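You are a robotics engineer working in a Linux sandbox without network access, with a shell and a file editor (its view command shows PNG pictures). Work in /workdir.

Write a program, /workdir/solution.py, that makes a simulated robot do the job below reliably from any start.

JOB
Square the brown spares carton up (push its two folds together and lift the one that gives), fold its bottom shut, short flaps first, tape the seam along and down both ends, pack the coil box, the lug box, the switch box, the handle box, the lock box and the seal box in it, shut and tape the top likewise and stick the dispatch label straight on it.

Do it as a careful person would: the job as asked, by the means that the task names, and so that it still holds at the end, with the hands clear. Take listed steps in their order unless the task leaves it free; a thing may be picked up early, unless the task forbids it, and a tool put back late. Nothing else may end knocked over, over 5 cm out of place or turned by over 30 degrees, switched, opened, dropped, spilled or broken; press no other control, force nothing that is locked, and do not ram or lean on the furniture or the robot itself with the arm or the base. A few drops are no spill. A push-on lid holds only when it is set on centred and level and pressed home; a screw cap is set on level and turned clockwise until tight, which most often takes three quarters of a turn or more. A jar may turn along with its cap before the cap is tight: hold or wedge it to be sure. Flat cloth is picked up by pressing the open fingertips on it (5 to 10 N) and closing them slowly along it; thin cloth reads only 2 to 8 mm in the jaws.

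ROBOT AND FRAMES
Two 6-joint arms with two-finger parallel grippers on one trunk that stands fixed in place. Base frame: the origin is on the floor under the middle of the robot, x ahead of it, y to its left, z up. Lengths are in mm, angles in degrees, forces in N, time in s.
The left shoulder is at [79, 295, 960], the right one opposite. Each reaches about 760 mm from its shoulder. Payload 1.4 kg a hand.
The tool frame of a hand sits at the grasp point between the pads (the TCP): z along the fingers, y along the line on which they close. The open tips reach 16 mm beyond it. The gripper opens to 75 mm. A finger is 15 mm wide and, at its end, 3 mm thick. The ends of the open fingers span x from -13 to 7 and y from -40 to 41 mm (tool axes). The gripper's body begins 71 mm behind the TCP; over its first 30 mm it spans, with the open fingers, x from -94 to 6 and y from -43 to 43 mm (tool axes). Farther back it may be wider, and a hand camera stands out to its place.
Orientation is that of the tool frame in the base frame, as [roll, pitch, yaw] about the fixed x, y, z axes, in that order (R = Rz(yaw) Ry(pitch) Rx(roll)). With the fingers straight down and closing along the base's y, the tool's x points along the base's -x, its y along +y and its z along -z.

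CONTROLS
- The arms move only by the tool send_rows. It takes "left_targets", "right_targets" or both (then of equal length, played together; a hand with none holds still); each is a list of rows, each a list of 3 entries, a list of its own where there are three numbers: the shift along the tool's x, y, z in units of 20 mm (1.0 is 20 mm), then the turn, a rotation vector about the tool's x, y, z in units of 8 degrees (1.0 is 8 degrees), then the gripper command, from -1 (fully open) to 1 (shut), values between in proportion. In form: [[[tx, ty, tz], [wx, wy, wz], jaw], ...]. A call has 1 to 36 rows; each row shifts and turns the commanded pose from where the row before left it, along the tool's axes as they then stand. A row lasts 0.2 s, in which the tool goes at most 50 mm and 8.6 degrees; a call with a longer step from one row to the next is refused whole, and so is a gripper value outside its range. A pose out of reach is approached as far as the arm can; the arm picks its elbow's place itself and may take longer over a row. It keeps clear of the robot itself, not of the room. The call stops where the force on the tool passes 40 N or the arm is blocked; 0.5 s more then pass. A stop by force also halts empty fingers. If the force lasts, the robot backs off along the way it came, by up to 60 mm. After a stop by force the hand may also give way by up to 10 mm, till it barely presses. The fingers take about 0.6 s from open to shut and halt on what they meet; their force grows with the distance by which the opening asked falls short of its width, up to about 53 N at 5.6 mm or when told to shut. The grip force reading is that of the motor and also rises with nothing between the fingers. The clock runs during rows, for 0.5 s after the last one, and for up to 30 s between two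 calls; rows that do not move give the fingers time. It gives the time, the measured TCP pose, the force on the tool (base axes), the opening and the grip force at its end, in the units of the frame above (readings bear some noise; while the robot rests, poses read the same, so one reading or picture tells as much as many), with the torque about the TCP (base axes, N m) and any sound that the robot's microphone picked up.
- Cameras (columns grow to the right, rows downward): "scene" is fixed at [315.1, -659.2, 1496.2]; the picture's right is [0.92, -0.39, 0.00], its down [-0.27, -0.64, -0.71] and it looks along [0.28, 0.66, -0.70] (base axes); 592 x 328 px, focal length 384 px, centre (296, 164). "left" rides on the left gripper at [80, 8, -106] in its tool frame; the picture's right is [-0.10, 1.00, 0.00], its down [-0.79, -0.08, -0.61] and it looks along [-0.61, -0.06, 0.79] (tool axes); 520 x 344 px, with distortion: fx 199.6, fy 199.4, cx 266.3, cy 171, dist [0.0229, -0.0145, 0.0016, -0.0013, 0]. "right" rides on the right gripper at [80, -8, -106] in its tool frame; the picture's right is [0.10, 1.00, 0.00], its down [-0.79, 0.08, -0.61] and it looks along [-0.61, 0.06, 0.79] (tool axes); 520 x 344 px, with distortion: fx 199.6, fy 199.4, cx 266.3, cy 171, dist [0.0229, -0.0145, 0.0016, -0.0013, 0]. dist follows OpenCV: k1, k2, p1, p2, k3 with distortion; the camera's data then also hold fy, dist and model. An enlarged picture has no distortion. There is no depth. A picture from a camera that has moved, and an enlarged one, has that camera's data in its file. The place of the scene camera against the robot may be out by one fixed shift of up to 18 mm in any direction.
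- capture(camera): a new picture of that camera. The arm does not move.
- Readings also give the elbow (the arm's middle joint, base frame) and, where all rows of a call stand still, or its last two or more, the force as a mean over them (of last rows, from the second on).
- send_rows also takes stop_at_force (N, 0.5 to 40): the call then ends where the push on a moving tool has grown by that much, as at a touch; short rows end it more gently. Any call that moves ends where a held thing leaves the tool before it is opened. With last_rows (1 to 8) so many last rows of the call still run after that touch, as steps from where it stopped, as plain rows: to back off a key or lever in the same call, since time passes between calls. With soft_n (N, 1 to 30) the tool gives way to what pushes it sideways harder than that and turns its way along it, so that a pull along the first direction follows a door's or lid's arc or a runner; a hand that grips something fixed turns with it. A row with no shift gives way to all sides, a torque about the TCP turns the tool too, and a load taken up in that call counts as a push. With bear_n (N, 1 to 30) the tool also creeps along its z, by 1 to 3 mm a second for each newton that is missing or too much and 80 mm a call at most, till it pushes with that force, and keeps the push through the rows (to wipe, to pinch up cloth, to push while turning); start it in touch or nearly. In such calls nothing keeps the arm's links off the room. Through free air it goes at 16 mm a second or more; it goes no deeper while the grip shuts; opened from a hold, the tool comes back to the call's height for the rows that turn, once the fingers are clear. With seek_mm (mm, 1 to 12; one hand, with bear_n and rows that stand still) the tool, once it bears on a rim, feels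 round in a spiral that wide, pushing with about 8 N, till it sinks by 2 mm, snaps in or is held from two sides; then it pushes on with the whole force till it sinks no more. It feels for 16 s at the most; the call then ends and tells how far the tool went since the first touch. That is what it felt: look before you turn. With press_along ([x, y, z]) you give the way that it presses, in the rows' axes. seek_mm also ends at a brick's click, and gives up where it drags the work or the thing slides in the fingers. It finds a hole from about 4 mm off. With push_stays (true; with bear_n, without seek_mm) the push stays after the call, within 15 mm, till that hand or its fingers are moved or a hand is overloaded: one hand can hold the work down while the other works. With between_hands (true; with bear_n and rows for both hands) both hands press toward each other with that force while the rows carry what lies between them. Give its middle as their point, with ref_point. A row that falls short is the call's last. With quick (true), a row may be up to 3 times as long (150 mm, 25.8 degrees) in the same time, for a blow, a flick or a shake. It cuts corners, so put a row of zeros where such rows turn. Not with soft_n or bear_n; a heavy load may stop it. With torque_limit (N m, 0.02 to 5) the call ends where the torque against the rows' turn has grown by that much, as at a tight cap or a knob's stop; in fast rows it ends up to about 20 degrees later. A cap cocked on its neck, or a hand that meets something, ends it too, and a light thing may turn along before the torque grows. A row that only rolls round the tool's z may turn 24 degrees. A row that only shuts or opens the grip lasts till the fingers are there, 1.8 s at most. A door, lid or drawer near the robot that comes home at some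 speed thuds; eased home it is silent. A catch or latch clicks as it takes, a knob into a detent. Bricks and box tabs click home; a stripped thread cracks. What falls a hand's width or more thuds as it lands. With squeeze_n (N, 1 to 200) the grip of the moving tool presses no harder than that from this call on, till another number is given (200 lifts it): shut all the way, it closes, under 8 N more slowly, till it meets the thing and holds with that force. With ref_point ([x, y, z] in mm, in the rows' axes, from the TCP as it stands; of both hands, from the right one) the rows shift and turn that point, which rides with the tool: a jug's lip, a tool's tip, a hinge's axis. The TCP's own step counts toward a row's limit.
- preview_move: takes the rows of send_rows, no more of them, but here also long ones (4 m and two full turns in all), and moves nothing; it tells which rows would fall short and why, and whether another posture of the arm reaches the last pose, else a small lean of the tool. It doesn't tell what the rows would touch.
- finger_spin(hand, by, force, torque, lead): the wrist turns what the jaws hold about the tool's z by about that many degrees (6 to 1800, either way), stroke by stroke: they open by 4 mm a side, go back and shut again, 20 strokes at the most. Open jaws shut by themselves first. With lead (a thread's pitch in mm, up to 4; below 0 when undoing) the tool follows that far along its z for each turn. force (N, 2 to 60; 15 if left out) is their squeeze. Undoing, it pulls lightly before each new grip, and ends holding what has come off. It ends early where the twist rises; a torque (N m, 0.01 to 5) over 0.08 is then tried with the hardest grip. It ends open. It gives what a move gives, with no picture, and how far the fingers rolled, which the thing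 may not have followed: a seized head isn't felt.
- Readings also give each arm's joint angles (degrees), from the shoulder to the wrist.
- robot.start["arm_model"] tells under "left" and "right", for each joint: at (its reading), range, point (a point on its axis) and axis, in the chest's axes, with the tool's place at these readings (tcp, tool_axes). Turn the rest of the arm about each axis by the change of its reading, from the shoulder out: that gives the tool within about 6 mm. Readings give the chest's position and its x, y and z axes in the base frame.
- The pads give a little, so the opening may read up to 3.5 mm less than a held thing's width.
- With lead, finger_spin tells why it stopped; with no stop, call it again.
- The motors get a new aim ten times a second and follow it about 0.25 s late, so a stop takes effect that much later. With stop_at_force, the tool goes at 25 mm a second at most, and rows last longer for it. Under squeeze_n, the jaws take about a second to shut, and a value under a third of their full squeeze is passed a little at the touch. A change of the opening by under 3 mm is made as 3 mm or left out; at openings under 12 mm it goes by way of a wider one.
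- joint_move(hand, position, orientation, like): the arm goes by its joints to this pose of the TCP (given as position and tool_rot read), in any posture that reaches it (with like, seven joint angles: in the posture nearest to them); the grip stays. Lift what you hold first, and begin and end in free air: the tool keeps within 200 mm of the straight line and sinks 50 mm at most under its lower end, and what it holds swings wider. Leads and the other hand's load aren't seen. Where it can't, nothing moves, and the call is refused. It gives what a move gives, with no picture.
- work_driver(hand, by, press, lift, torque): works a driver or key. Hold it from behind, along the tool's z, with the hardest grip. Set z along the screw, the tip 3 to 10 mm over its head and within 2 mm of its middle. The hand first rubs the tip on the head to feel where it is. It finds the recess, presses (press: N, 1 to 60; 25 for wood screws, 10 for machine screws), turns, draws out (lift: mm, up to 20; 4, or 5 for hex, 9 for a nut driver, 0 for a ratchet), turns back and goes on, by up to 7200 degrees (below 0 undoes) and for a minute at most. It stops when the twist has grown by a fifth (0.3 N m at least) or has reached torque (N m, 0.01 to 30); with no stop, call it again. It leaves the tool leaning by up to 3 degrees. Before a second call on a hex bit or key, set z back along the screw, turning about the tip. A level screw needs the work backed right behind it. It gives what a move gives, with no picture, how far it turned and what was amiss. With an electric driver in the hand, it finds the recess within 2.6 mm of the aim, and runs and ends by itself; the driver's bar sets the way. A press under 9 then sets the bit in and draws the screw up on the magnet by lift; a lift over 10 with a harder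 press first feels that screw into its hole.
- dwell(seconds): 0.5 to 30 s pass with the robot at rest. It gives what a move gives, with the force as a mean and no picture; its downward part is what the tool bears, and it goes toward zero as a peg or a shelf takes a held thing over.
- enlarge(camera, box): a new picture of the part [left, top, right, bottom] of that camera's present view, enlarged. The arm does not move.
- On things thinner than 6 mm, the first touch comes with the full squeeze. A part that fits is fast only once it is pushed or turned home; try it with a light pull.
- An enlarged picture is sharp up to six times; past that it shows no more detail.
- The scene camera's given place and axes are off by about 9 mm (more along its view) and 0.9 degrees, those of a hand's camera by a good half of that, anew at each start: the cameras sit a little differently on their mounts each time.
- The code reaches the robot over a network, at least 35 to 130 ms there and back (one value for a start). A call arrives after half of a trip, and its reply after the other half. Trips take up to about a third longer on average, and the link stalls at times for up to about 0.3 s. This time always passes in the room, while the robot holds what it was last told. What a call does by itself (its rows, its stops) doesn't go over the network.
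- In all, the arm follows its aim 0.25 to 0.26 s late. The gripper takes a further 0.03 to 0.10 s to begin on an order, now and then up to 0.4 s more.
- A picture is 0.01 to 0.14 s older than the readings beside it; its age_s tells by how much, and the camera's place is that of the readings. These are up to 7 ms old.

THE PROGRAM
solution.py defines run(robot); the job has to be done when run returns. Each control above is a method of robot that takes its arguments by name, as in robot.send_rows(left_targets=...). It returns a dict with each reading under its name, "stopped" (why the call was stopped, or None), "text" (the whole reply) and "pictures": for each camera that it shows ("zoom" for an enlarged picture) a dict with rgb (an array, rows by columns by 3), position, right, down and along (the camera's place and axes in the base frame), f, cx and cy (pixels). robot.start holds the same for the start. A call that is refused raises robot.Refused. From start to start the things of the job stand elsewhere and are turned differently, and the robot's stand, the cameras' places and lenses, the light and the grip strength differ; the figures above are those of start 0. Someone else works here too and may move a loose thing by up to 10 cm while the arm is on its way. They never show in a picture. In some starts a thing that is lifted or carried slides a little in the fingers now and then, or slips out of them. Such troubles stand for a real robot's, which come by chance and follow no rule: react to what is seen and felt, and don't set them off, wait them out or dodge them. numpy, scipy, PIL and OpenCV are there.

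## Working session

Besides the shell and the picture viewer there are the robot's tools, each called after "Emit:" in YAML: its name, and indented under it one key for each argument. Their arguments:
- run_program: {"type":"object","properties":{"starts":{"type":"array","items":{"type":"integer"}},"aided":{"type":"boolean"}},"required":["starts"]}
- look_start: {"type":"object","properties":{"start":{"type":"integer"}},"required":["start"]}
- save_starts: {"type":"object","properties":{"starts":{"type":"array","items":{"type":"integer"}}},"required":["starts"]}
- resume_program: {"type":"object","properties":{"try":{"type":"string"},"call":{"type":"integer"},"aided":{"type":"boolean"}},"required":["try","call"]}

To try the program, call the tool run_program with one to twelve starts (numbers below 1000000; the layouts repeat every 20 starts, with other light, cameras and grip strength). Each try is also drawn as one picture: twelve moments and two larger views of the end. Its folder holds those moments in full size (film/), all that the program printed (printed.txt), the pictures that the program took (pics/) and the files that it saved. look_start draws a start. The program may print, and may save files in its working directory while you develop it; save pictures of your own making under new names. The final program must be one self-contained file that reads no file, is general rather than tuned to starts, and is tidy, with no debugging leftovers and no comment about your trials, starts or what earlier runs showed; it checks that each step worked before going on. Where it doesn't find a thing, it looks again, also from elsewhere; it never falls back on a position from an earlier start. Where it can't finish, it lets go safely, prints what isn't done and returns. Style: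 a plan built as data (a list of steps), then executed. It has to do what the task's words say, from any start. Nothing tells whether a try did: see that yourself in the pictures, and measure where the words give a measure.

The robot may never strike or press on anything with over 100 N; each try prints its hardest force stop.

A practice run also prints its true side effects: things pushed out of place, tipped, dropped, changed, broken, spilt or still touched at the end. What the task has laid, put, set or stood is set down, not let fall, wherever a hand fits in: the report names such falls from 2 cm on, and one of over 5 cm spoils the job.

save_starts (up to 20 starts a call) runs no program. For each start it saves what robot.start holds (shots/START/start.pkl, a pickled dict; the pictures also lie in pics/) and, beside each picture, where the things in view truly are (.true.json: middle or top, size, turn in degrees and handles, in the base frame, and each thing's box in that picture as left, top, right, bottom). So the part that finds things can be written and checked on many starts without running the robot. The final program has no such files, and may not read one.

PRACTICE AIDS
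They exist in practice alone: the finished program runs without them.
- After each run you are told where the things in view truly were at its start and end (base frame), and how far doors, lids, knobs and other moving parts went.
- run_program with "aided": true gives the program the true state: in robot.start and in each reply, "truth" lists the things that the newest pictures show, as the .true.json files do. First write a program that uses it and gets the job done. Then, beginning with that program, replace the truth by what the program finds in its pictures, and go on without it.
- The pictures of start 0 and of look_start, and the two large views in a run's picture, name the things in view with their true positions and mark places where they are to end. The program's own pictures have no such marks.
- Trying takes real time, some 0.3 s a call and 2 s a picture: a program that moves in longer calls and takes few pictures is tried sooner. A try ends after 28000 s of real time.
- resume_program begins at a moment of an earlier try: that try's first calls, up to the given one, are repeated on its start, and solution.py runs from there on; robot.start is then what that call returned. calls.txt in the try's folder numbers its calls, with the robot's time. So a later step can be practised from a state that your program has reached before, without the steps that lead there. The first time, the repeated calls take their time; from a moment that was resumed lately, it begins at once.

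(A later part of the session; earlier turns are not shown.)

```bash
cd /workdir/dev; cat src/60_carton.py src/25_things.py
```

```text
# ------------------------------------------------------------------------------------------ erecting the carton

ACROSS = -90.0      # the carton's yaw for most of the work
CREASE_TIME = 12    # seconds for which a crease is held to make it set
STATIONS = {'site': (0, 0, ACROSS), 'packing': (-20, 80, ACROSS), 'taping': (-20, 20, -41)}    # from the work site


def see_carton(job, guesses=(), **steps):
    """Look at the carton from rest and fit its place and the named angles, from the best first guess on."""
    job.rest()
    evidence = Evidence(job.look(job.carton, 70), 'carton', 'table pale dark')
    carton = evidence.fit([job.carton, *guesses], x=12, y=12, yaw=4, **steps)
    if evidence.support(carton) < 0.8:
        raise Trouble('the carton is not where it should be')
    job.things['carton'] = carton
    return carton


def choose_flat_place(job):
    """A place near the work site where both hands can get at the flat carton's folds."""
    trial = copy(job)
    trial.things = {name: thing for name, thing in job.things.items() if name not in BOXES}

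    def merit(place):
        trial.things['carton'] = place
        ease = min(trial.merit((way for way in opening_ways(trial, 0) if way.arm is arm), ['carton']) for arm in job.arms)
        return ease - norm(vec(place.x, place.y + WIDTH / 2) - job.site) / 200

    return max((Carton(job.edge + x, y, ACROSS) for x in range(80, 190, 25) for y in range(-230, -130, 20)), key=merit)


def slide_ways(start, goal):
    """Ways to draw the flat carton over the table with a fingertip of each hand."""
    feet = [start.foot.towards(goal.foot, share) for share in np.linspace(0, 1, 4)]

    def ways(arm):
        for along, near, lean in itertools.product((60, 100, 140), (-20, -95), (10, 25, 40, 55)):
            spot = vec(-arm.side * along - 25, near, 2 * BOARD)
            R = start.foot.R.T @ fingers(bearing(arm, start.foot(spot)), lean)
            drag = (goal.foot(spot) - start.foot(spot)) / (norm(goal.foot(spot) - start.foot(spot)) + 5)
            touch, end = (Aim.against(foot(spot), foot.R @ R, -Z, 7) for foot in (feet[0], feet[-1]))
            stroke = [Aim.against(foot(spot), foot.R @ R, -Z, 7, 5.5 * drag) for foot in feet]
            aims = [touch.relaxed().shifted(50 * Z), touch.relaxed(), touch, *stroke, end, end.relaxed(),
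                    end.relaxed().shifted(50 * Z)]
            yield Way(arm, aims, cost=lean / 150 - along / 400)
    return ways


def slide_flat(job):
    ways = slide_ways(see_carton(job), job.flat_place)
    pair = needed(job.choose_pair([*ways(job.left), *ways(job.right)], ['carton']), 'slide the carton')
    job.begin(*pair)
    job.follow(pair, 1, speed=14)
    job.things['carton'] = job.flat_place


def flat_in_place(job):
    return see_carton(job).is_near(job.flat_place, 15, 5)


def wedge_ways(job, pushes):
    """Ways for the left fingertips to lie on the table against the left fold and meet some pushes there."""
    carton, inward = job.carton, job.carton.foot.R[:, 0]
    crease = carton.foot((-WIDTH / 2 * cos(carton.corner) - LENGTH / 2 - 2, 0, 2))
    for toe in (0, 12, 25):
        R = fingers(carton.yaw + toe, 45, 90)
        aims = [Aim.at(crease - 20 * inward + 35 * Z, R), Aim.at(crease - 15 * inward, R), Aim.at(crease, R, -1 * Z)]
        yield Way(job.left, aims + [Aim.at(crease, R, push * inward - (3 + push / 4) * Z) for push in pushes], cost=toe / 100)


def opening_ways(job, force):
    """Ways to hold the left fold while the right one is pushed towards it and lifted.

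    The push only opens the carton if it meets the lower layer on the left and the upper one on the right,
    so the right fingers lean back a little.
    """
    carton, along = job.carton, job.carton.foot.R[:, 0]
    stages = [(2, 10), (9, 12), (9, force), (14, 20), (20, 12), (40, 7), (60, 5), (80, 4), (98, 4)]    # angle, push
    if carton.corner > 9:
        stages = [(carton.corner, 1)] + [stage for stage in stages if stage[0] > carton.corner + 5]
    yield from wedge_ways(job, [push for _, push in stages])
    pivot = carton.foot((LENGTH / 2 - WIDTH / 2 * cos(carton.corner)) * X)
    tips = [pivot + (WIDTH * cos(angle) + 5 + 6 * sin(angle)) * along + max(0.85 * WIDTH * sin(angle) - 3, 1) * Z
            for angle, _ in stages]
    for lean in (0, 10, 20):
        R = spin(along, lean) @ fingers(carton.yaw + 180, -4, -90)
        part = TIP + 9 * min(lean, 1) * X
        aims = [Aim.at(tips[0] + shift, R, part=part) for shift in (20 * along + 35 * Z, 20 * along, ZERO)]
        aims += [Aim.at(tip, R, -push * along, part) for tip, (_, push) in zip(tips, stages)]
        yield Way(job.right, aims, cost=lean / 100)


def open_up(job):
    if job.attempt and job.carton.corner < 9 and not flat_in_place(job):
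        slide_flat(job)
        see_carton(job)
    pair = needed(job.choose_pair(opening_ways(job, min(25 + 3 * job.attempt, 32)), ['carton']), 'reach both folds')
    job.begin(*pair)
    job.follow(pair, 1, speed=9)
    job.rig.wait(CREASE_TIME)
    left, right = (way.aims for way in pair)
    aside = right[-3].relaxed().shifted(60 * job.carton.foot.R[:, 0])
    job.rig.move({job.right: [right[-2], right[-3].relaxed(), aside], job.left: [left[2], left[2], left[0]]}, 12)
    job.things['carton'] = job.carton.bent(60)


def opened(job):
    return see_carton(job, [job.carton.bent(corner) for corner in (2, 20, 40, 80)], corner=8).corner > 38


def bending_ways(job, angles):
    """Ways to lay the side of the right fingers on the raised fold and lead the walls through some angles."""
    carton, along = job.carton, job.carton.foot.R[:, 0]
    pivot = carton.foot((LENGTH / 2 - WIDTH / 2 * cos(carton.corner) + 2, 0, BOARD + 2))
    folds = [pivot + WIDTH * (cos(angle) * along + sin(angle) * Z) for angle in angles]
    pushes = np.interp(angles, (50, 90, 115, 140), (4, 1.5, 0, -1.5))
    for toe in (0, 15, 30):
        R, side = fingers(carton.yaw + toe, 38, 90), vec(-5, 9, -6)
        aims = [Aim.at(fold, R, -5 * Z - push * along, side) for fold, push in zip(folds, pushes)]
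        first, last = aims[0].relaxed(), aims[-1].relaxed()
        yield Way(job.right, [first.shifted(25 * (along + Z)), first, *aims[:-1], last, last.shifted(30 * (along + Z))],
                  cost=toe / 100)


def overbend(job):
    """Lean the walls past upright, so that they spring back square."""
    carton = job.carton
    wedge = job.choose(wedge_ways(job, [2]), ['carton']) if carton.corner < 75 else None
    if wedge:
        job.begin(wedge)
        job.follow([wedge], 1)
    angles = [*np.linspace(carton.corner, 92, 3), 115, job.wall_bend, 115, 90]
    scenes = [carton.bent(angle).blocks() for angle in angles[:1] * 2 + angles + angles[-1:]]
    way = needed(job.choose(bending_ways(job, angles), ['carton'], scenes), 'reach the top of the carton')
    job.begin(way)
    job.follow([way], 1, 5, speed=9)
    job.things['carton'] = carton.bent(90)
    if wedge:
        job.follow([wedge], 0, 1)
        job.rest(job.left)
    job.follow([way], 5, 7, speed=9)
    job.rig.wait(CREASE_TIME)
    job.follow([way], 7, speed=9)


def square(job):
    short = 90 - see_carton(job, corner=6).corner
    job.wall_bend = min(job.wall_bend + short, 152)
    return abs(short) < 4


# ---------------------------------------------------------------------------------- turning and folding the carton

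def carry_ways(job, poses):
    """Ways to squeeze the carton's end walls between the edges of two fingertips and take it through some poses."""
    lifts = [ZERO] + [job.carton_weight / 2 * Z] * (len(poses) - 2) + [ZERO]
    for arm, phase, lean, flip in itertools.product(job.arms, range(0, 360, 8), (38, 30, 22), (0, 180)):
        own = spin(X, phase) @ spin(Y, arm.side * lean) @ spin(Z, 90 + flip)
        aims = [Aim.against(pose(-arm.side * (LENGTH / 2 + BOARD) * X), pose.R @ own, arm.side * pose.R[:, 0],
                            3 + job.carton_weight, lift) for pose, lift in zip(poses, lifts)]
        first, last = aims[0].relaxed(), aims[-1].relaxed()
        before, after = (-arm.side * pose.R[:, 0] for pose in (poses[0], poses[-1]))
        yield Way(arm, [first.shifted(30 * before), first, *aims, last, last.shifted(30 * after)], cost=(38 - lean) / 100)


def carry(job, end, settle=0):
    """Carry the carton just above the table till its middle has the pose `end`.

    It does the last `settle` degrees of a tilt by itself as it is set down.
    """
    carton = job.carton
    start, turned = carton.middle, end @ Pose(R=spin(X, settle))
    aloft = [start.towards(turned, share) for share in np.linspace(0, 1, 6)]
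    lows = [min(block.corners()[:, 2].min() for block in carton.blocks(pose)) for pose in aloft]
    aloft = [pose.shifted((TABLE + 18 - low) * Z) for pose, low in zip(aloft, lows)]
    scenes = [carton.blocks(pose) for pose in [start] * 3 + aloft + [end] * 3]
    ways = carry_ways(job, [start, *aloft, turned])
    pair = needed(job.choose_pair(ways, ['carton'], scenes), 'take the carton by its ends')
    job.begin(*pair)
    job.follow(pair, 1, 3, speed=10)
    job.rig.track({way.arm: way.aims[3:-3] for way in pair}, 10, free=np.outer(Z, Z))
    job.follow(pair, -3, speed=10)


def stand_up(job):
    """Turn the end that faces the robot up."""
    goal = replace(job.carton.moved_to(*job.site, ACROSS), lying=False)
    carry(job, goal.middle, settle=12)
    job.things['carton'] = goal


def standing(job):
    return not see_carton(job, [replace(job.carton, lying=True)], corner=4).lying


def lay_down(job):
    """Tip the taped end away from the robot, so that the open one faces it."""
    goal = Carton(*job.site, ACROSS, 90, lower=90)
    carry(job, goal.middle @ Pose(R=spin(X, 180)), settle=12)
    job.things['carton'] = goal


def lying(job):
    return see_carton(job, [Carton(*job.site, ACROSS, 90, False, 0, 90, 90, 90, 90)]).lying


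def at_station(job, station):
    x, y, yaw = STATIONS[station]
    return job.carton.moved_to(job.site[0] + x, job.site[1] + y, yaw)


def lift_over(job, station):
    goal = at_station(job, station)
    carry(job, goal.middle)
    job.things['carton'] = goal


def leading_ways(job, goal, flaps):
    """Ways to pinch an upright flap and lead the carton over the table by it."""
    carton, lift = job.carton, 0.4 * job.carton_weight * Z
    for arm, name, along, heading, lean in itertools.product(job.arms, flaps, (0, -40, 40), (0, 180), (0, 20, 40)):
        pinch = carton.foot.inverse() @ carton.flap(name, 0) @ Pose(vec(along, 0, FLAP - 14), fingers(heading, lean))
        first, last = Aim(carton.foot @ pinch), Aim(goal.foot @ pinch)
        aims = [Aim(carton.foot.towards(goal.foot, share) @ pinch, lift).shifted(2 * lift) for share in (0, 1 / 3, 2 / 3, 1)]
        yield Way(arm, [first.shifted(55 * Z), first, *aims, last, last.shifted(55 * Z)], 45, abs(along) / 100 + lean / 300)


def lead(job, station, *flaps):
    carton, goal = job.carton, at_station(job, station)
    scenes = [carton.blocks(carton.middle.towards(goal.middle, share)) for share in (0, 0, 0, 1 / 3, 2 / 3, 1, 1, 1)]
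    way = needed(job.choose(leading_ways(job, goal, flaps), ['carton'], scenes), 'take the carton by a flap')
    job.begin(way)
    job.follow([way], 1, 2)
    job.rig.grip(way.arm, 0)
    job.rig.track({way.arm: way.aims[2:-1]}, 10)
    job.things['carton'] = goal
    job.rig.grip(way.arm, way.gap)
    job.follow([way], -1)


def arrived(job, station, *_):
    return see_carton(job, [at_station(job, other) for other in STATIONS]).is_near(at_station(job, station), 20, 7)


def fold_ways(job, flaps, angles, torque):
    """Ways to push two opposite flaps over with a fingertip each.

    The push lags behind the flaps' turn, so that it does not drive the fingertips down to the creases.
    """
    for (arm, name), toe, lean, roll, straighten in itertools.product(
            zip(job.arms, flaps), range(-75, 76, 25), (25, 38, 50, 62), (0, -45, 45, -90, 90), (0, 28)):
        upright = job.carton.flap(name, 0).R
        start, aims = fingers(atan(upright[1, 1], upright[0, 1]) + toe, lean, roll), []
        for angle in angles:
            flap, reach = job.carton.flap(name, angle), np.interp(angle, (30, 90), (63, 55))
            R = spin(upright[:, 0], -straighten * angle / angles[-1]) @ start
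            push = job.carton.flap(name, angle - np.interp(angle, (30, 90), (20, 0))).R[:, 1]
            aims.append(Aim.against(flap((0, -BOARD / 2, reach)), R, push, torque * 1000 / reach * (angle > angles[0])))
        clear = aims[0].shifted(-25 * job.carton.flap(name, angles[0]).R[:, 1])
        yield Way(arm, [clear] + aims, cost=abs(toe) / 300 + abs(lean - 50) / 200, note=(toe, lean, roll, straighten))


def fold(job, flaps, angle, torque):
    """Fold two opposite flaps over together and hold them there till their creases have set."""
    angles = np.linspace(min(getattr(job.carton, name) for name in flaps), angle, 6)
    scenes = [replace(job.carton, **dict.fromkeys(flaps, each)).blocks() for each in (angles[0], *angles)]
    pair = needed(job.choose_pair(fold_ways(job, flaps, angles, torque), ['carton'], scenes), 'reach the flaps')
    job.begin(*pair)
    job.rig.track({way.arm: way.aims[1:] + way.aims[-1:] for way in pair}, 7)
    job.rig.wait(CREASE_TIME)
    springs_to = np.flatnonzero(angles > 0.5 * angle)[0]
    back = {way.arm: [aim.relaxed() for aim in way.aims[-2:springs_to:-1]] for way in pair}
    job.rig.move({arm: aims + [aims[-1].shifted(-45 * aims[-1].pose.R[:, 2])] for arm, aims in back.items()}, 9)
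    job.update_carton(**dict.fromkeys(flaps, 0.6 * angle))


def fold_short(job):
    fold(job, ('left', 'right'), 140 if job.packed else 146, 0.27)


def short_folded(job):
    carton = see_carton(job, left=20, right=20)
    return min(carton.left, carton.right) > 60


def fold_long(job):
    fold(job, ('back', 'front'), 90, 0.45)


def long_folded(job):
    carton = see_carton(job, front=16, back=16)
    return min(carton.front, carton.back) > 42


# ------------------------------------------------------------------------------------------------------ things

LENGTH, WIDTH, BOARD, FLAP, SLOT = 220.0, 150.0, 3.5, 76.0, 2.5    # the carton; length and width are inner ones
LONG_HINGE, SHORT_HINGE = 50.5, 47.0                              # from the carton's middle to the flaps' creases
WALLS = ('front', 'right', 'back', 'left')
BOXES = {'coil': ('yellow', (52, 70, 38)), 'lug': ('green', (46, 66, 34)), 'switch': ('blue', (40, 58, 30)),
         'handle': ('red', (36, 74, 28)), 'lock': ('orange', (42, 50, 26)), 'seal': ('purple', (34, 48, 24))}
LABEL_SIZE = vec(76, 114, 1)
FEEDER_SIZE = vec(120, 118, 75)
ROLL_RADIUS, ROLLER_RADIUS, TAPE_WIDTH = 53.0, 12.0, 48.0
ROLLER = vec(104, -60, 0)    # in the tape gun's frame, whose origin is the middle of the roll


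@dataclass(frozen=True)
class Thing:
    """Something that stands on the table."""
    x: float = 0.0
    y: float = 0.0
    yaw: float = 0.0

    @property
    def foot(self):
        return Pose(vec(self.x, self.y, TABLE), spin(Z, self.yaw))

    def blocks(self):
        raise NotImplementedError

    def solids(self):
        """Convex sets of points that together give its silhouette."""
        return [block.corners() for block in self.blocks()]

    def room(self, blocks):
        """How far its corners and its middle are from some blocks."""
        points = np.concatenate(self.solids() + [[self.foot.p]])
        return min(block.distance(points).min() for block in blocks)

    def moved_to(self, x, y, yaw):
        return replace(self, x=x, y=y, yaw=yaw)

    def is_near(self, other, length, angle):
        return bool((self.foot.distance(other.foot) < (length, angle)).all())


@dataclass(frozen=True)
class Cuboid(Thing):
    size: tuple = ()
    raised: float = 0.0

    @property
    def middle(self):
        return self.foot.shifted((self.raised + self.size[2] / 2) * Z)

    def blocks(self):
        return [Block(self.middle, vec(*self.size) / 2)]

    def overlap(self, other):
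        """The share of its ground plan that lies in another's."""
        shares = np.linspace(-0.45, 0.45, 10)
        points = other.foot.local(self.foot(np.stack(grid(shares, shares, [0]), axis=-1) * self.size))
        return (abs(points) <= vec(*other.size) / 2).all(axis=1).mean()


@dataclass(frozen=True)
class Card(Thing):
    """The instruction card, by the middle of its lower edge."""

    def blocks(self):
        return [Block.between((0, -210, 0), (6, 210, 328), self.foot @ Pose(R=spin(Y, 36)))]


@dataclass(frozen=True)
class Gun(Thing):
    """The tape gun lying on its side: x from the handle towards the roller."""

    @property
    def middle(self):
        return self.foot.shifted(29 * Z)

    @staticmethod
    def parts(frame):
        """The handle, the head and the roll."""
        spans = [((-191, -41, -14), (-63, -13, 14)), ((50, -72, -29), (116, -25, 29)),
                 ((-53, -34, -29), (53, 34, 29)), ((-34, -53, -29), (34, 53, 29))]
        return [Block.between(low, high, frame) for low, high in spans]

    @staticmethod
    def outline(frame):
        turn, z = grid(np.arange(0, 360, 15), (-TAPE_WIDTH / 2, TAPE_WIDTH / 2))
        return [frame(np.column_stack([ROLL_RADIUS * cos(turn), ROLL_RADIUS * sin(turn), z])), Gun.parts(frame)[0].corners()]

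    def blocks(self):
        return self.parts(self.middle)

    def solids(self):
        return self.outline(self.middle)


@dataclass(frozen=True)
class Carton(Thing):
    """The carton, by its middle. Its x runs along the long walls and its z towards the end that is worked on.

    That end faces up, or the robot while the carton lies on its front wall. Its flaps' angles go by their
    walls' names, from 0 (in line with the wall) to 90 (shut); `lower` is the angle of the other end's flaps.
    """
    corner: float = 2.0    # the angle between front and left wall
    lying: bool = True
    lower: float = 0.0
    front: float = 0.0
    right: float = 0.0
    back: float = 0.0
    left: float = 0.0

    @property
    def middle(self):
        if self.lying:
            return self.foot @ Pose((BOARD + WIDTH / 2 * sin(self.corner)) * Z, spin(X, 90))
        return self.foot.shifted((LONG_HINGE + max(FLAP * cos(self.lower), BOARD / 2)) * Z)

    @property
    def lid(self):
        """The middle of the outer face that the shut long flaps make."""
        return self.middle @ Pose((LONG_HINGE + BOARD / 2) * Z)

    @property
    def hull(self):
        slant = WIDTH / 2 * vec(abs(cos(self.corner)), sin(self.corner), 0)
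        return Block(self.middle, slant + (LENGTH / 2 + 2 * BOARD, BOARD, LONG_HINGE + FLAP))

    def bent(self, corner):
        """The lying carton with its walls at another angle and its front wall where it was."""
        x, y, _ = self.foot(WIDTH / 2 * (cos(corner) - cos(self.corner)) * X)
        return replace(self, x=x, y=y, corner=corner)

    def wall(self, name):
        """A wall's frame in the carton's (y inward), half its length and half its height."""
        side = WIDTH * vec(cos(self.corner), sin(self.corner), 0)
        flip = spin(Z, 180 * (name in ('back', 'left')))
        if name in ('front', 'back'):
            return Pose(flip @ -side / 2, flip) @ Pose(-BOARD / 2 * Y), LENGTH / 2, LONG_HINGE
        return Pose(flip @ X * LENGTH / 2, flip @ spin(Z, self.corner)) @ Pose(-BOARD / 2 * Y), WIDTH / 2, SHORT_HINGE

    def flap(self, name, angle):
        """An upper flap's frame: on its crease, y inward and z along the flap."""
        frame, _, hinge = self.wall(name)
        return self.middle @ frame @ Pose(hinge * Z, spin(X, -angle))

    def blocks(self, middle=None):
        middle, blocks = middle or self.middle, []
        for name in WALLS:
            frame, half, hinge = self.wall(name)
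            frame = middle @ frame
            blocks.append(Block(frame, vec(half, BOARD / 2, hinge)))
            for height, angle in ((hinge, getattr(self, name)), (-hinge, 180 - self.lower)):
                flap = frame @ Pose(height * Z, spin(X, -angle)) @ Pose(FLAP / 2 * Z)
                blocks.append(Block(flap, vec(half - SLOT, BOARD / 2, FLAP / 2)))
        return blocks


def flat_outline():
    """The outer edges of a flat carton's upper face, anticlockwise, in the frame of its foot."""
    end, fold = (LENGTH + WIDTH) / 2, (WIDTH - LENGTH) / 2
    short, long = SHORT_HINGE + FLAP, LONG_HINGE + FLAP
    half = [((end, 0), (end, SHORT_HINGE)), ((end - SLOT, LONG_HINGE), (end - SLOT, long)),
            ((end - SLOT, long), (fold + SLOT, long)), ((fold - SLOT, short), (SLOT - end, short)),
            ((SLOT - end, short), (SLOT - end, LONG_HINGE)), ((-end, SHORT_HINGE), (-end, 0))]
    edges = np.concatenate([half, np.array(half)[:, ::-1] * (1, -1)])
    height = 2 * BOARD + (np.minimum(edges[..., :1], fold) + end) * sin(Carton.corner)
    return np.concatenate([edges, height], axis=-1)
```

```bash
cd /workdir/dev; cat src/75_packing.py src/90_plan.py lay.py L.py; cat b.py
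```

```text
# ----------------------------------------------------------------------------------------------------- packing

FLOOR = 6.0


class Slot(NamedTuple):
    """A box's place in the carton, the hand that reaches it, and how that hand has to lean to fit in."""
    along: float
    across: float
    hand: str
    lean: float


SLOTS = {'coil': Slot(0, -33, 'right', 0), 'lug': Slot(7, 33, 'right', -2),
         'switch': Slot(-77, -31, 'right', 36), 'handle': Slot(-71, 31, 'right', 34),
         'lock': Slot(78, -31, 'left', 37), 'seal': Slot(80, 31, 'left', 37)}
# Height above a slot, shift towards the seam, shift backward for each degree of lean, and share of any extra lean.
DESCENT = ((190, 15, 1.5, 1), (140, 15, 0.25, 1), (95, 15, 0.25, 0.8), (48, 15, 0.25, 0.4), (40, 4, 0.1, 0), (0, 0, 0, 0))


def packing_ways(job, slot, box, held):
    """Ways to take a held box down the middle of the carton and aside to its slot."""
    arm, foot, side = getattr(job, slot.hand), job.carton.foot, np.sign(slot.across)
    place = box.moved_to(slot.along, slot.across, 90)
    floor = max([FLOOR] + [other.raised + other.size[2] for other in job.packed.values() if place.overlap(other) > 0.1])
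    R = foot.R @ spin(X, 6 * side) @ fingers(90 - 90 * arm.side, slot.lean)
    corners = (Pose(R=R) @ held @ box.foot.inverse())(box.solids()[0])
    down = Pose(foot((slot.along, slot.across, floor)) - (*corners.mean(axis=0)[:2], corners[:, 2].min()), R)
    for lean in np.linspace(slot.lean, 38, 4):
        aims = [Aim(down.shifted(foot.R @ (-arm.side * back * slot.lean, -side * inward, height))
                    @ Pose(-90 * Z, spin(Y, share * (slot.lean - lean))) @ Pose(90 * Z))
                for height, inward, back, share in DESCENT]
        yield Way(arm, aims, job.rig.opening(arm) + 11, lean / 100, replace(place, raised=floor))


def pack(job, name):
    slot = SLOTS[name]
    arm = getattr(job, slot.hand)

    def ways_to(box):
        return [way for way in grasps(arm, box, slot.lean + vec(0, 6, -6, 12)) if way.note == min(box.size[:2])]

    if job.merit(ways_to(locate_box(job, name)), [name]) < 0.45:
        move_box(job, name, vec(job.edge + 60, job.carton.y + 200), ways_on=ways_to)
    _, box, held = pick_box(job, name, ways_to)
    way = needed(job.choose(packing_ways(job, slot, box, held), ['carton'], []), f'put the {name} box in')
    put_box(job, way)
    job.packed[name] = way.note


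def look_inside(job):
    """Bring the list of the boxes in the carton up to date."""
    carton, arm = job.carton, job.right
    ways = [Way(arm, [Aim.at(carton.foot((90, -15, 305)), carton.foot.R @ fingers(180 + toe, lean), part=arm.mount.p)],
                cost=lean / 20) for lean in (-12, -4) for toe in (0, 15)]
    job.begin(needed(job.choose(ways), 'look into the carton'))
    views = [job.cameras.take(arm)]
    cells = carton.foot.local(np.stack([MAP_X, MAP_Y, np.full_like(MAP_X, TABLE)], axis=-1))
    inside = (abs(cells[..., :2]) < (LENGTH / 2, WIDTH / 2)).all(axis=-1)
    for name in BOXES.keys() - job.things.keys():
        box = find_box(views, name, inside, job.packed[name].raised if name in job.packed else FLOOR)
        job.packed.pop(name, None)
        if box:
            job.packed[name] = box.moved_to(*carton.foot.local(box.foot.p)[:2], box.yaw - carton.yaw)


def packed(job, name):
    see_carton(job)
    look_inside(job)
    job.rest()
    return name in job.packed


# ---------------------------------------------------------------------------------------------------- the plan

class Step(NamedTuple):
    name: str
    act: Callable
    done: Callable    # looks or feels whether the step has worked
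    args: tuple = ()
    tries: int = 4


PLAN = [
    Step('find everything', survey, all_found),
    Step('make room', make_room, room_made),
    Step('slide the flat carton into reach', slide_flat, flat_in_place),
    Step('push the folds together', open_up, opened),
    Step('square the carton up', overbend, square),
    Step('turn its bottom up', stand_up, standing),
    Step('fold the short bottom flaps', fold_short, short_folded),
    Step('turn the carton for taping its bottom', lead, arrived, ('taping', 'front', 'back')),
    Step('fold the long bottom flaps', fold_long, long_folded),
    Step('fetch the tape gun', fetch_gun, has_gun),
    *(Step(f'tape the {name} of the bottom', tape, taped, (name,)) for name in STRETCHES),
    Step('lay the tape gun down', lay_gun_down, gun_down),
    Step('turn the carton back', lift_over, arrived, ('site',)),
    Step('lay it down', lay_down, lying),
    Step('stand it on its bottom', stand_up, standing),
    *(Step(f'pack the {name} box', pack, packed, (name,)) for name in ('coil', 'lug', 'switch', 'handle')),
    Step('bring the carton between the hands', lead, arrived, ('packing', 'left')),
    *(Step(f'pack the {name} box', pack, packed, (name,)) for name in ('lock', 'seal')),
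    Step('fold the short top flaps', fold_short, short_folded),
    Step('turn the carton for taping its top', lift_over, arrived, ('taping',)),
    Step('fold the long top flaps', fold_long, long_folded),
    Step('fetch the tape gun again', fetch_gun, has_gun),
    *(Step(f'tape the {name} of the top', tape, taped, (name,)) for name in STRETCHES),
    Step('lay the tape gun down again', lay_gun_down, gun_down),
    Step('put it back in its place', return_gun, gun_returned),
    Step('take the label', take_label, has_label),
    Step('lay it on the carton', lay_label, labelled, tries=1),
    Step('rub it down', rub_label, labelled, tries=2),
]


def back_off(job):
    """After a fault, let go of what is not being carried and draw the hands back."""
    for arm in job.arms:
        opening = job.rig.opening(arm)
        if opening < 12 and not job.held_label:
            arm.load = Load()
        if not arm.load.balls and opening > arm.gap + 2:
            job.rig.grip(arm, min(opening + 20, OPEN))
    paths = {}
    for arm in job.arms:
        here = Aim(arm.pose)
        away = here.shifted(35 * Z - 35 * here.pose.R[:, 2])
        if here.pose.p[2] < TABLE + 280 and job.rate(Way(arm, [away], arm.gap), job.things, []) > 0:
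            paths[arm] = [here, away]
    if paths:
        job.rig.move(paths, 10)


def empty_hands(job):
    """Set down whatever the hands still carry."""
    if has_gun(job):
        lay_gun_down(job)
    job.rest()


def guarded(job, action, *args):
    """Gives what an action gives; where it fails, tells why and backs off."""
    for call in (lambda: action(job, *args), lambda: back_off(job)):
        try:
            return call()
        except (Trouble, job.rig.robot.Refused) as trouble:
            print(f'Trouble: {trouble}')
    return None


def perform(job, step):
    """Repeat a step until its check passes or its tries are used up."""
    for job.attempt in range(step.tries):
        guarded(job, step.act, *step.args)
        if guarded(job, step.done, *step.args):
            return True
    return False


def run(robot):
    job = Job(robot)
    for number, step in enumerate(PLAN):
        if not perform(job, step):
            guarded(job, empty_hands)
            print('Not done: ' + '; '.join(left.name for left in PLAN[number:]))
            return
    print('Done: the carton is packed, taped and labelled.')
from L import *
import L
def layout(s):
    T={}
    for f in glob.glob(f'/workdir/shots/{s}/**/*.true.json',recursive=True):
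        d=json.load(open(f)); d=d if isinstance(d,list) else d.get('things',d.get('truth'))
        for t in d: T[t['name'].replace('brown spares ','').replace('carton ','')]=t
    return T
def surveyed(s):
    for d in sorted(glob.glob('/workdir/runs/*_start*'))[::-1]:
        if int(d.split('start')[-1])%20==s and int(os.path.basename(d)[:3])>=65 and os.path.exists(d+'/state38.pkl'): return state(os.path.basename(d),38)
def mkjob(s):
    f=f'/workdir/dev/cache/job{s}.pkl'; j=surveyed(s)
    if j is None:
      if not os.path.exists(f):
        r=lambda:0; r.start=pickle.load(open(f'/workdir/shots/{s}/start.pkl','rb')); j=Job(r); r.capture=lambda camera:r.start
        V=[j.cameras.take()]; j.cameras.find_casts(V); T=layout(s)
        j.edge,j.left_end,_=find_table(V); j.right_end=j.left_end-1500
        t=T['inside']; c=vec(*t['top'])+spin(Z,t['yaw'])@vec(75,45,0); l=T['dispatch label']
        lab=Cuboid(*l['centre'][:2],l['yaw'],tuple(LABEL_SIZE),74.5); g=T.get('blue tape gun',{'centre':(j.edge+200,c[1]-430,0),'yaw':15}); gc=vec(*g['centre'])+spin(Z,g['yaw'])@vec(37.5,9.5,0)
        j.things={'carton':Carton(c[0],c[1],t['yaw']),'card':find_card(V,j.edge),'gun':Gun(gc[0],gc[1],g['yaw']),'feeder':Cuboid(*lab.foot(26*Y)[:2],lab.yaw,tuple(FEEDER_SIZE)),'label':lab}
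        for n in BOXES: j.things[n]=Cuboid(*T[n+' box']['centre'][:2],T[n+' box']['yaw'],BOXES[n][1])
        j.gun_place=j.things['gun']; j.rig.robot=j.rig.reply=None
        for a in j.arms: a.reading=a.tool(REST[a.name]); j.rig.resume(a)
        pickle.dump(j,open(f,'wb'))
      j=pickle.load(open(f,'rb')); ideal(j)
    L.lay_out(j); return j
def plan_view(j,extra=(),tag=''):
    im=np.full((190,300,3),255,np.uint8); px=lambda P:np.int32(np.stack([(600-P[...,1])/4,(920-P[...,0])/4],-1)); pt=lambda *p:tuple(map(int,px(vec(*p))))
    cv2.rectangle(im,pt(j.edge,j.left_end),pt(999,-900),(238,232,225),-1)
    for y in range(-800,600,100): cv2.line(im,pt(100,y),pt(950,y),(120,120,255) if y==0 else (205,205,205))
    for x in range(200,950,100): cv2.line(im,pt(x,-820),pt(x,600),(120,120,255) if x==400 else (205,205,205))
    for n,t in j.things.items():
        for b in t.blocks(): cv2.fillConvexPoly(im,cv2.convexHull(px(b.corners())),{'carton':(210,170,110),'gun':(0,0,255),'coil':(200,200,0),'lug':(0,160,0),'switch':(0,80,220),'handle':(220,0,0),'lock':(255,128,0),'seal':(150,0,180),'card':(170,170,170)}.get(n,(60,60,60)))
    for b in extra: cv2.polylines(im,[cv2.convexHull(px(b.corners()))],True,(0,0,0))
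    cv2.putText(im,str(tag),(5,15),0,.5,(0,0,0)); cv2.rectangle(im,(0,0),(299,189),(0,0,0)); return im
if __name__=='__main__':
    J=[mkjob(s) for s in range(20)]
    print([(s,int(j.edge),int(j.left_end)) for s,j in enumerate(J)])
    mont([plan_view(j,[j.flat_place.hull],s) for s,j in enumerate(J)],5)
import glob,pickle,json,sys,os,time
exec(compile(''.join(open(f).read() for f in sorted(glob.glob('/workdir/dev/src/*.py'))),'src','exec'))
np.set_printoptions(precision=1,suppress=True,linewidth=170)
def I(v): return '('+','.join('%d'%round(x) for x in v)+')'
def loadviews(run): return pickle.load(open(glob.glob(f'/workdir/runs/{run}'+('' if '_' in run else '_*'))[0]+'/views.pkl','rb'))
def mont(ims,cols,sc=1,out='/workdir/pics/m.png'):
    ims=[cv2.resize(i,None,fx=sc,fy=sc,interpolation=cv2.INTER_AREA if sc<1 else cv2.INTER_CUBIC) for i in ims]; ims=[i if i.ndim==3 else np.dstack([i]*3) for i in ims]
    H=max(i.shape[0] for i in ims);W=max(i.shape[1] for i in ims); M=np.zeros(((len(ims)+cols-1)//cols*H,cols*W,3),np.uint8)
    for k,i in enumerate(ims): M[k//cols*H:k//cols*H+i.shape[0],k%cols*W:k%cols*W+i.shape[1]]=i
    cv2.imwrite(out,M[:,:,::-1])
EDG=[(a,b) for a in range(8) for b in range(a) if bin(a^b).count('1')==1]
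def draw(v,blocks,k=1,col=(255,0,0),im=None):
    im=cv2.resize(v.rgb,None,fx=k,fy=k,interpolation=cv2.INTER_CUBIC) if im is None else im
    for b in blocks:
        if (v.pose.local(b.corners())[:,2]<10).any(): continue
        P=(((v.project(b.corners())+.5)*k-.5)*16).round().astype(int)
        for i,j in EDG: cv2.line(im,tuple(map(int,P[i])),tuple(map(int,P[j])),col,1,cv2.LINE_AA,4)
    return im
def tblock(t): return Block(Pose(vec(*t['centre']),spin(Z,t['yaw'])),vec(*t['size'])/2)
log=print
exec(open('/workdir/dev/why.py').read()); WHY=1
def state(run,n):
    "a job from a checkpoint whose arms go where they are told"
    j,T=pickle.load(open(glob.glob(f'/workdir/runs/{run}'+('' if '_' in run else '_*'))[0]+f'/state{n}.pkl','rb')); j.T=T; ideal(j); return j
def ideal(j):
    def send(commands,**k):
        for a,p in commands.items(): a.command=a.reading=p[-1]
    j.rig.send=send; j.rig.wait=lambda s:0
    globals().update(see_carton=lambda job,*a,**k:(job.rest(),job.carton)[1], locate_box=lambda job,n:job.things[n])
def calls(run,a,b):
    for n,k,r,T in pickle.load(open(glob.glob(f'/workdir/runs/{run}'+('' if '_' in run else '_*'))[0]+'/log.pkl','rb')):
        if a<=n<=b and k in('send_rows','dwell'): print(n,r['t'],*[h[0]+I(r[h+'_position'])+I(r[h+'_ft_force']) for h in('left','right')],T.get('carton',{}).get('centre'),r.get('heard',''))
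def ideal_gun(j):
    def grasp(job,way): job.begin(way); job.rig.move({job.right:way.aims[1:2]})
    globals().update(locate_gun=lambda job:job.things['gun'],grasp_gun=grasp); j.rig.opening=lambda a:25
def dry(j,a,b=None):
    ideal_gun(j); globals().update(see_held_gun=lambda job:0)
    for k,s in list(enumerate(PLAN))[a:b]:
        if WHY: print(k,s.name)
        j.rest(); s.act(j,*s.args)
def ideal_boxes(j):
    op={}
    def grip(a,gap,squeeze=200):
        a.gap=gap; w=gap
        if squeeze==BOX_SQUEEZE:
            b=min((j.things[n] for n in BOXES if n in j.things),key=lambda b:norm(b.middle.p-a.aim.pose.p)); w=b.size[int(abs(a.aim.pose.R[:,1]@b.foot.R[:,1])>.7)]
        elif gap==0: w=25
        op[a]=w; return w
    j.rig.grip=grip; j.rig.opening=lambda a:op.get(a,25)
def dry(j,a,b=None):
    ideal_gun(j); ideal_boxes(j); globals().update(see_held_gun=lambda job:0)
    for k,s in list(enumerate(PLAN))[a:b]:
        j.k=k
        if WHY: print(k,s.name)
        j.rest(); s.act(j,*s.args)
"b.py EXP [RUN CALL] : build a dev solution.py"
import sys,glob,base64,zlib
extra=''.join(a+'\n' for a in sys.argv if '=' in a); sys.argv=[a for a in sys.argv if '=' not in a]
src=''.join(open(f).read() for f in sorted(glob.glob('/workdir/dev/src/*.py')))
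if sys.argv[1]=='final': out=src.rstrip()+'\n'
else:
    res=None
    if len(sys.argv)>2:
        d=glob.glob(f'/workdir/runs/{sys.argv[2]}'+('' if '_' in sys.argv[2] else '_*'))[0]; res=(int(sys.argv[3]),base64.b64encode(zlib.compress(open(f'{d}/state{sys.argv[3]}.pkl','rb').read())))
    out="__name__='L';"+src+f'RESUME={res!r}\n'+open('/workdir/dev/tail.py').read()+open('/workdir/dev/why.py').read()+open(f'/workdir/dev/{sys.argv[1]}.py').read()+extra
compile(out,'s','exec'); open('/workdir/solution.py','w').write(out)
import subprocess
r=subprocess.run([sys.executable,'-c','''
import runpy,pickle,os
os.chdir('/tmp')
class R:
    start=pickle.load(open('/workdir/shots/0/start.pkl','rb')); Refused=KeyError
    def __getattr__(s,k):
        def f(**kw): print('smoke ok',k,flush=True); os._exit(0)
        return f
runpy.run_path('/workdir/solution.py')['run'](R()); print(open('log.txt').read()[-600:])
'''],capture_output=True,text=True); print((r.stdout+r.stderr)[-700:].strip())
```

```bash
cd /workdir/dev; cat src/10_geometry.py | sed -n 1,145p; cat why.py tail.py go.py; python3 lay.py
```

```text
"""Erect a flat carton, pack six boxes in it, tape it shut and label it.

Lengths are in mm, angles in degrees, forces in N and torques in N m, in the base frame unless told otherwise.
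The job is the list PLAN at the end of this file; run() works through it and checks every step.
"""
import itertools
from copy import copy
from dataclasses import dataclass, field, replace
from typing import Callable, NamedTuple

import cv2
import numpy as np
from scipy.spatial.transform import Rotation

X, Y, Z = np.eye(3)
ZERO = np.zeros(3)
TABLE = 740.0


class Trouble(Exception):
    """Something did not go as planned."""


# ---------------------------------------------------------------------------------------------------- geometry

def vec(*values):
    return np.array(values, float)


def norm(v):
    return np.linalg.norm(v, axis=-1)


def unit(v):
    return v / norm(v)[..., None]


def dot(a, b):
    return np.sum(a * b, axis=-1)


def cos(angle):
    return np.cos(np.radians(angle))


def sin(angle):
    return np.sin(np.radians(angle))


def atan(y, x):
    return np.degrees(np.arctan2(y, x))


def wrap(angle, period=360):
    return (angle + period / 2) % period - period / 2


def spin(axis, angle):
    """Rotation matrices about a unit axis; the angle may be an array."""
    angle = np.asarray(angle, float)[..., None, None]
    return cos(angle) * np.eye(3) + sin(angle) * np.cross(np.eye(3), axis) + (1 - cos(angle)) * np.outer(axis, axis)


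def from_rotvec(v):
    return Rotation.from_rotvec(v, degrees=True).as_matrix()


def to_rotvec(R):
    return Rotation.from_matrix(R).as_rotvec(degrees=True)


def fingers(heading=0.0, lean=0.0, roll=0.0):
    """Tool axes: the fingertips lean from straight down towards `heading`; at roll 0 the camera trails them."""
    return spin(Z, heading) @ spin(Y, -np.asarray(lean)) @ spin(Z, roll) @ np.diag([-1.0, 1.0, -1.0])


def grid(*axes):
    """Every combination of the given values, as one flat array for each of them."""
    return [values.ravel() for values in np.meshgrid(*axes, indexing='ij')]


class Pose(NamedTuple):
    """A rigid frame, or an array of them. Called with local points, it gives their places."""
    p: np.ndarray = ZERO
    R: np.ndarray = np.eye(3)

    def __call__(self, points):
        return self.p + (self.R @ np.asarray(points, float)[..., None])[..., 0]

    def __matmul__(self, other):
        return Pose(self(other.p), self.R @ other.R)

    def inverse(self):
        return Pose(-self.p @ self.R, self.R.T)

    def local(self, points):
        return (points - self.p) @ self.R

    def shifted(self, shift):
        return Pose(self.p + shift, self.R)

    def towards(self, other, share):
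        turn = from_rotvec(to_rotvec(self.R.T @ other.R) * share)
        return Pose(self.p + (other.p - self.p) * share, self.R @ turn)

    def distance(self, other):
        """How far another pose is: (length, angle)."""
        return vec(norm(other.p - self.p), norm(to_rotvec(self.R.T @ other.R)))


class Block(NamedTuple):
    """A cuboid: its middle frame and half its sizes."""
    pose: Pose
    half: np.ndarray

    @staticmethod
    def between(low, high, frame=Pose()):
        low, high = vec(*low), vec(*high)
        return Block(frame @ Pose((low + high) / 2), abs(high - low) / 2)

    def corners(self):
        return self.pose(self.half * list(itertools.product((-1, 1), repeat=3)))

    def distance(self, points):
        over = abs(self.pose.local(points)) - self.half
        return norm(np.maximum(over, 0)) + np.minimum(over.max(axis=-1), 0)

    def hides(self, points, eye):
        eye = self.pose.local(eye)
        shares = np.array([(sign * self.half - eye) / (self.pose.local(points) - eye + 1e-9) for sign in (-1, 1)])
        return shares.min(axis=0).max(axis=-1) < np.minimum(shares.max(axis=0).min(axis=-1), 1)


def clearance(balls, blocks):
    """The least distance between sets of balls (x, y, z, radius) and some blocks."""
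    gaps = [(block.distance(balls[..., :3]) - balls[..., 3]).min(axis=-1) for block in blocks]
    return np.min(gaps, axis=0)


def separation(balls, others):
    """The least distance between two sets of balls."""
    a, b = balls[..., :, None, :], others[..., None, :, :]
    return (norm(a[..., :3] - b[..., :3]) - a[..., 3] - b[..., 3]).min(axis=(-2, -1))


def why(j,w,touching=(),scenes=None):
    a=w.arm; q=w.joints(); B=a.balls(q,w.gap); b=a.balls(q,w.gap,Load())[:,FINGER_ENDS:]; m=np.minimum(q-JOINT_LOW,JOINT_HIGH-q); o=j.rig.other(a)
    near=min([(clearance(B,t.blocks()).min(),n) for n,t in j.things.items() if n not in touching]+[(99,'')])
    own=[clearance(x,s) for x,s in zip(b,scenes)] if scenes is not None else clearance(b,[k for n in touching for k in j.things[n].blocks()]) if touching else []
    return f'{a.name[0]} {w.note if type(w.note) is tuple else ""} cost{w.cost:.2f} margin{I(m.min(1))} q{m.min(0).argmin()+1} {near[1]}={near[0]:.0f} table={clearance(b,[j.table]).min():.0f} own{I(own)} sep={separation(B,o.balls(o.q)).min():.0f}'
def _why(f):
    def g(j,ways,touching=(),scenes=None,**k):
        ways=list(ways); r=f(j,ways,touching,scenes,**k)
        if r is None and touching and ways:
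            for a in j.arms:
                ws=[w for w in ways if w.arm is a]
                if ws: log('   NO WAY',why(j,max(ws,key=lambda w:j.rate(w,touching,scenes)),touching,scenes))
        elif r is not None and WHY:
            for w in ([r] if isinstance(r,Way) else r): log('   way',why(j,w,touching,scenes))
        return r
    return g
WHY=0
Job.choose=_why(Job.choose); Job.choose_pair=_why(Job.choose_pair)
# ---- dev harness
import sys,types,pickle,base64,zlib,time,traceback
np.set_printoptions(precision=1,suppress=True,linewidth=170)
def I(v): return '('+','.join('%d'%round(x) for x in v)+')'
_m=types.ModuleType('L'); _m.__dict__.update(globals()); sys.modules['L']=_m
Rig.__getstate__=lambda s:{k:v for k,v in s.__dict__.items() if k not in('robot','reply')}
TRUTH={}; FRESH={}; LOG=[]; LOGF=open('log.txt','w',buffering=1); VIEWS=[]
_print=print
def log(*a): _print(*a,file=LOGF)
class Spy:
    def __init__(s,r,n): s.r=r; s.start=r.start; s.Refused=r.Refused; s.n=n; s.t=0; s.see(r.start)
    def see(s,r):
        T={t['name'].replace('brown spares ','').replace('carton ',''):t for t in r.get('truth',[])}; TRUTH.update(T); FRESH.update(T); return T
    def __getattr__(s,k):
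        def f(**kw):
            s.n+=1; r=getattr(s.r,k)(**kw)
            if k in('send_rows','dwell'): FRESH.clear()
            T=s.see(r); s.t=r.get('t',s.t)
            ex={a:v for a,v in r.items() if not a.startswith(('left_','right_','chest')) and a not in('text','t','truth','pictures','arm_model') and 'joints allow' not in a and 'stopped in' not in a and 'so far' not in a and v is not None}
            if ex and ex.get('heard')!='rip' and k in('send_rows','dwell'): log('  !!',s.n,s.t,str(ex)[:200])
            LOG.append((s.n,k,{a:v for a,v in r.items() if a not in('text','pictures','truth')},T)); return r
        return f
def st():
    T=FRESH
    return ' '.join('%s=%d'%(''.join(w[0] for w in k.split()[:2]),t['now']) for k,t in sorted(T.items()) if 'now' in t and k!='back wall' and abs(t['now'])>=1 and not(k=='right wall' and 'left wall' in T))+(' c%s %d %d'%(I(T['carton']['centre']),T['carton']['yaw'],T['carton']['tilt']) if 'carton' in T else '')
def show(rig,tag=''):
    log(tag,'#%d'%rig.robot.n,*['%s%s e%s F%s g%d'%(a.name[0],I(a.pose.p),I(a.pose.p-a.aim.pose.p),I(rig.reply[a.name+'_ft_force']),rig.opening(a)) for a in rig.arms],st())
_take=Cameras.take
def _spy_take(s,*a,**k):
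    v=_take(s,*a,**k); v.n=s.rig.robot.n; VIEWS.append(v); return v
Cameras.take=_spy_take
def checkpoint(job,tag=''):
    job.rig.wait(.5); n=job.rig.robot.n; pickle.dump((job,TRUTH),open(f'state{n}.pkl','wb')); log('CHECKPOINT',n,tag,'t',job.rig.robot.t)
def dump(name,x): pickle.dump(x,open(name+'.pkl','wb'))
def run(robot):
    robot=Spy(robot,RESUME[0] if RESUME else 0)
    if RESUME:
        job,T=pickle.loads(zlib.decompress(base64.b64decode(RESUME[1]))); TRUTH.update({**T,**TRUTH}); job.rig.robot=robot; job.rig.note(robot.start)
    else: job=Job(robot)
    try: experiment(job)
    except Exception as e: log(traceback.format_exc()); _print('EXC',repr(e)[:200])
    dump('log',LOG); dump('views',(VIEWS,TRUTH,job))
def report(job):
    c=job.carton; t=TRUTH['carton']
    if not hasattr(job,'G'):
        tc=vec(*t['centre'])+75*spin(Z,t['yaw'])@X; job.G=c.foot@Carton(tc[0],tc[1],t['yaw']).foot.inverse()
        log('   edge',job.edge,job.left_end,job.right_end,'gauge',I(c.foot.p-tc),*[a.offset for a in job.arms])
    log('   seen',I((c.x,c.y,c.yaw)),'corner %d'%c.corner,'lying'*c.lying,I((c.front,c.right,c.back,c.left)),'| true',st())
    bad=[(n,I(job.G(TRUTH[n+' box']['centre'])-job.things[n].middle.p)) for n in BOXES if n in job.things and n+' box' in TRUTH and norm(job.G(TRUTH[n+' box']['centre'])-job.things[n].middle.p)>11]
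    if bad: log('   boxes off',bad)
    if 'gun' in job.things and 'blue tape gun' in FRESH:
        t=FRESH['blue tape gun']; g=job.things['gun']; e=job.G(t['centre'])-g.middle((-37.5,-9.5,0))
        if norm(e)>7 or abs(g.yaw-t['yaw'])>3: log('   gun off',I(e),g.yaw,t['yaw'])
def _traced(f):
    def g(s,*a,**k):
        try: return f(s,*a,**k)
        finally:
            if VERBOSE: show(s,'    '+f.__name__)
    return g
VERBOSE=0
Rig.move=_traced(Rig.move)
_wait=Rig.wait
def _w(s,t):
    _wait(s,t)
    if t>3: show(s,'    wait')
Rig.wait=_w
_report=report
def report(job):
    _report(job)
    if job.packed and 'inside' in TRUTH:
        t=TRUTH['inside']; F=Pose(vec(*t['top']),spin(Z,job.carton.yaw+wrap(t['yaw']-job.carton.yaw,180)))
        log('   carton err',I((job.carton.foot.p-job.G(F.p))[:2]),'in:',*['%s%s%d%s/%s'%(n[:2],I(F.local(vec(*b['centre']))-BOXES[n][1][2]/2*Z),wrap(b['yaw']-t['yaw']-90,180),' T%d'%b['tilt'] if b['tilt']>3 else '',I(job.packed[n].foot.p[:2])) for n in BOXES if n in job.packed for b in [TRUTH[n+' box']]])
STOP=99
FROM=None
TRIES=3
def print(*a): log('   PRINT',*a)
def _logged(f,tag):
    def g(job,*a):
        t=time.process_time()
        if tag=='act': log('==',job.step,PLAN[job.step].name,'AGAIN %d'%job.attempt if job.attempt else '','#%d'%job.rig.robot.n)
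        try: r=f(job,*a)
        except Exception as e: log('   EXC',tag,repr(e)[:150],'#%d'%job.rig.robot.n,[f.name for f in traceback.extract_tb(e.__traceback__) if len(f.name)>1]); raise
        if tag=='done' and 'carton' in job.things: report(job)
        if tag=='done' and not r: log('   NOT OK')
        return r
    return g
def experiment(job):
    job.step=getattr(job,'step',0) if FROM is None else FROM; t0=time.time()
    while job.step<min(STOP,len(PLAN)):
        s=PLAN[job.step]
        if not perform(job,s._replace(act=_logged(s.act,'act'),done=_logged(s.done,'done'),tries=min(TRIES,s.tries))): _print('FAILED',job.step,s.name); log('FAILED'); return
        job.step+=1; checkpoint(job)
    log('FINISHED real %d s'%(time.time()-t0))
[(0, 344, 440), (1, 260, 340), (2, 348, 392), (3, 300, 492), (4, 292, 388), (5, 304, 340), (6, 344, 340), (7, 260, 444), (8, 252, 444), (9, 248, 292), (10, 240, 396), (11, 244, 448), (12, 352, 488), (13, 248, 392), (14, 308, 348), (15, 308, 344), (16, 304, 388), (17, 304, 444), (18, 356, 392), (19, 300, 444)]
```

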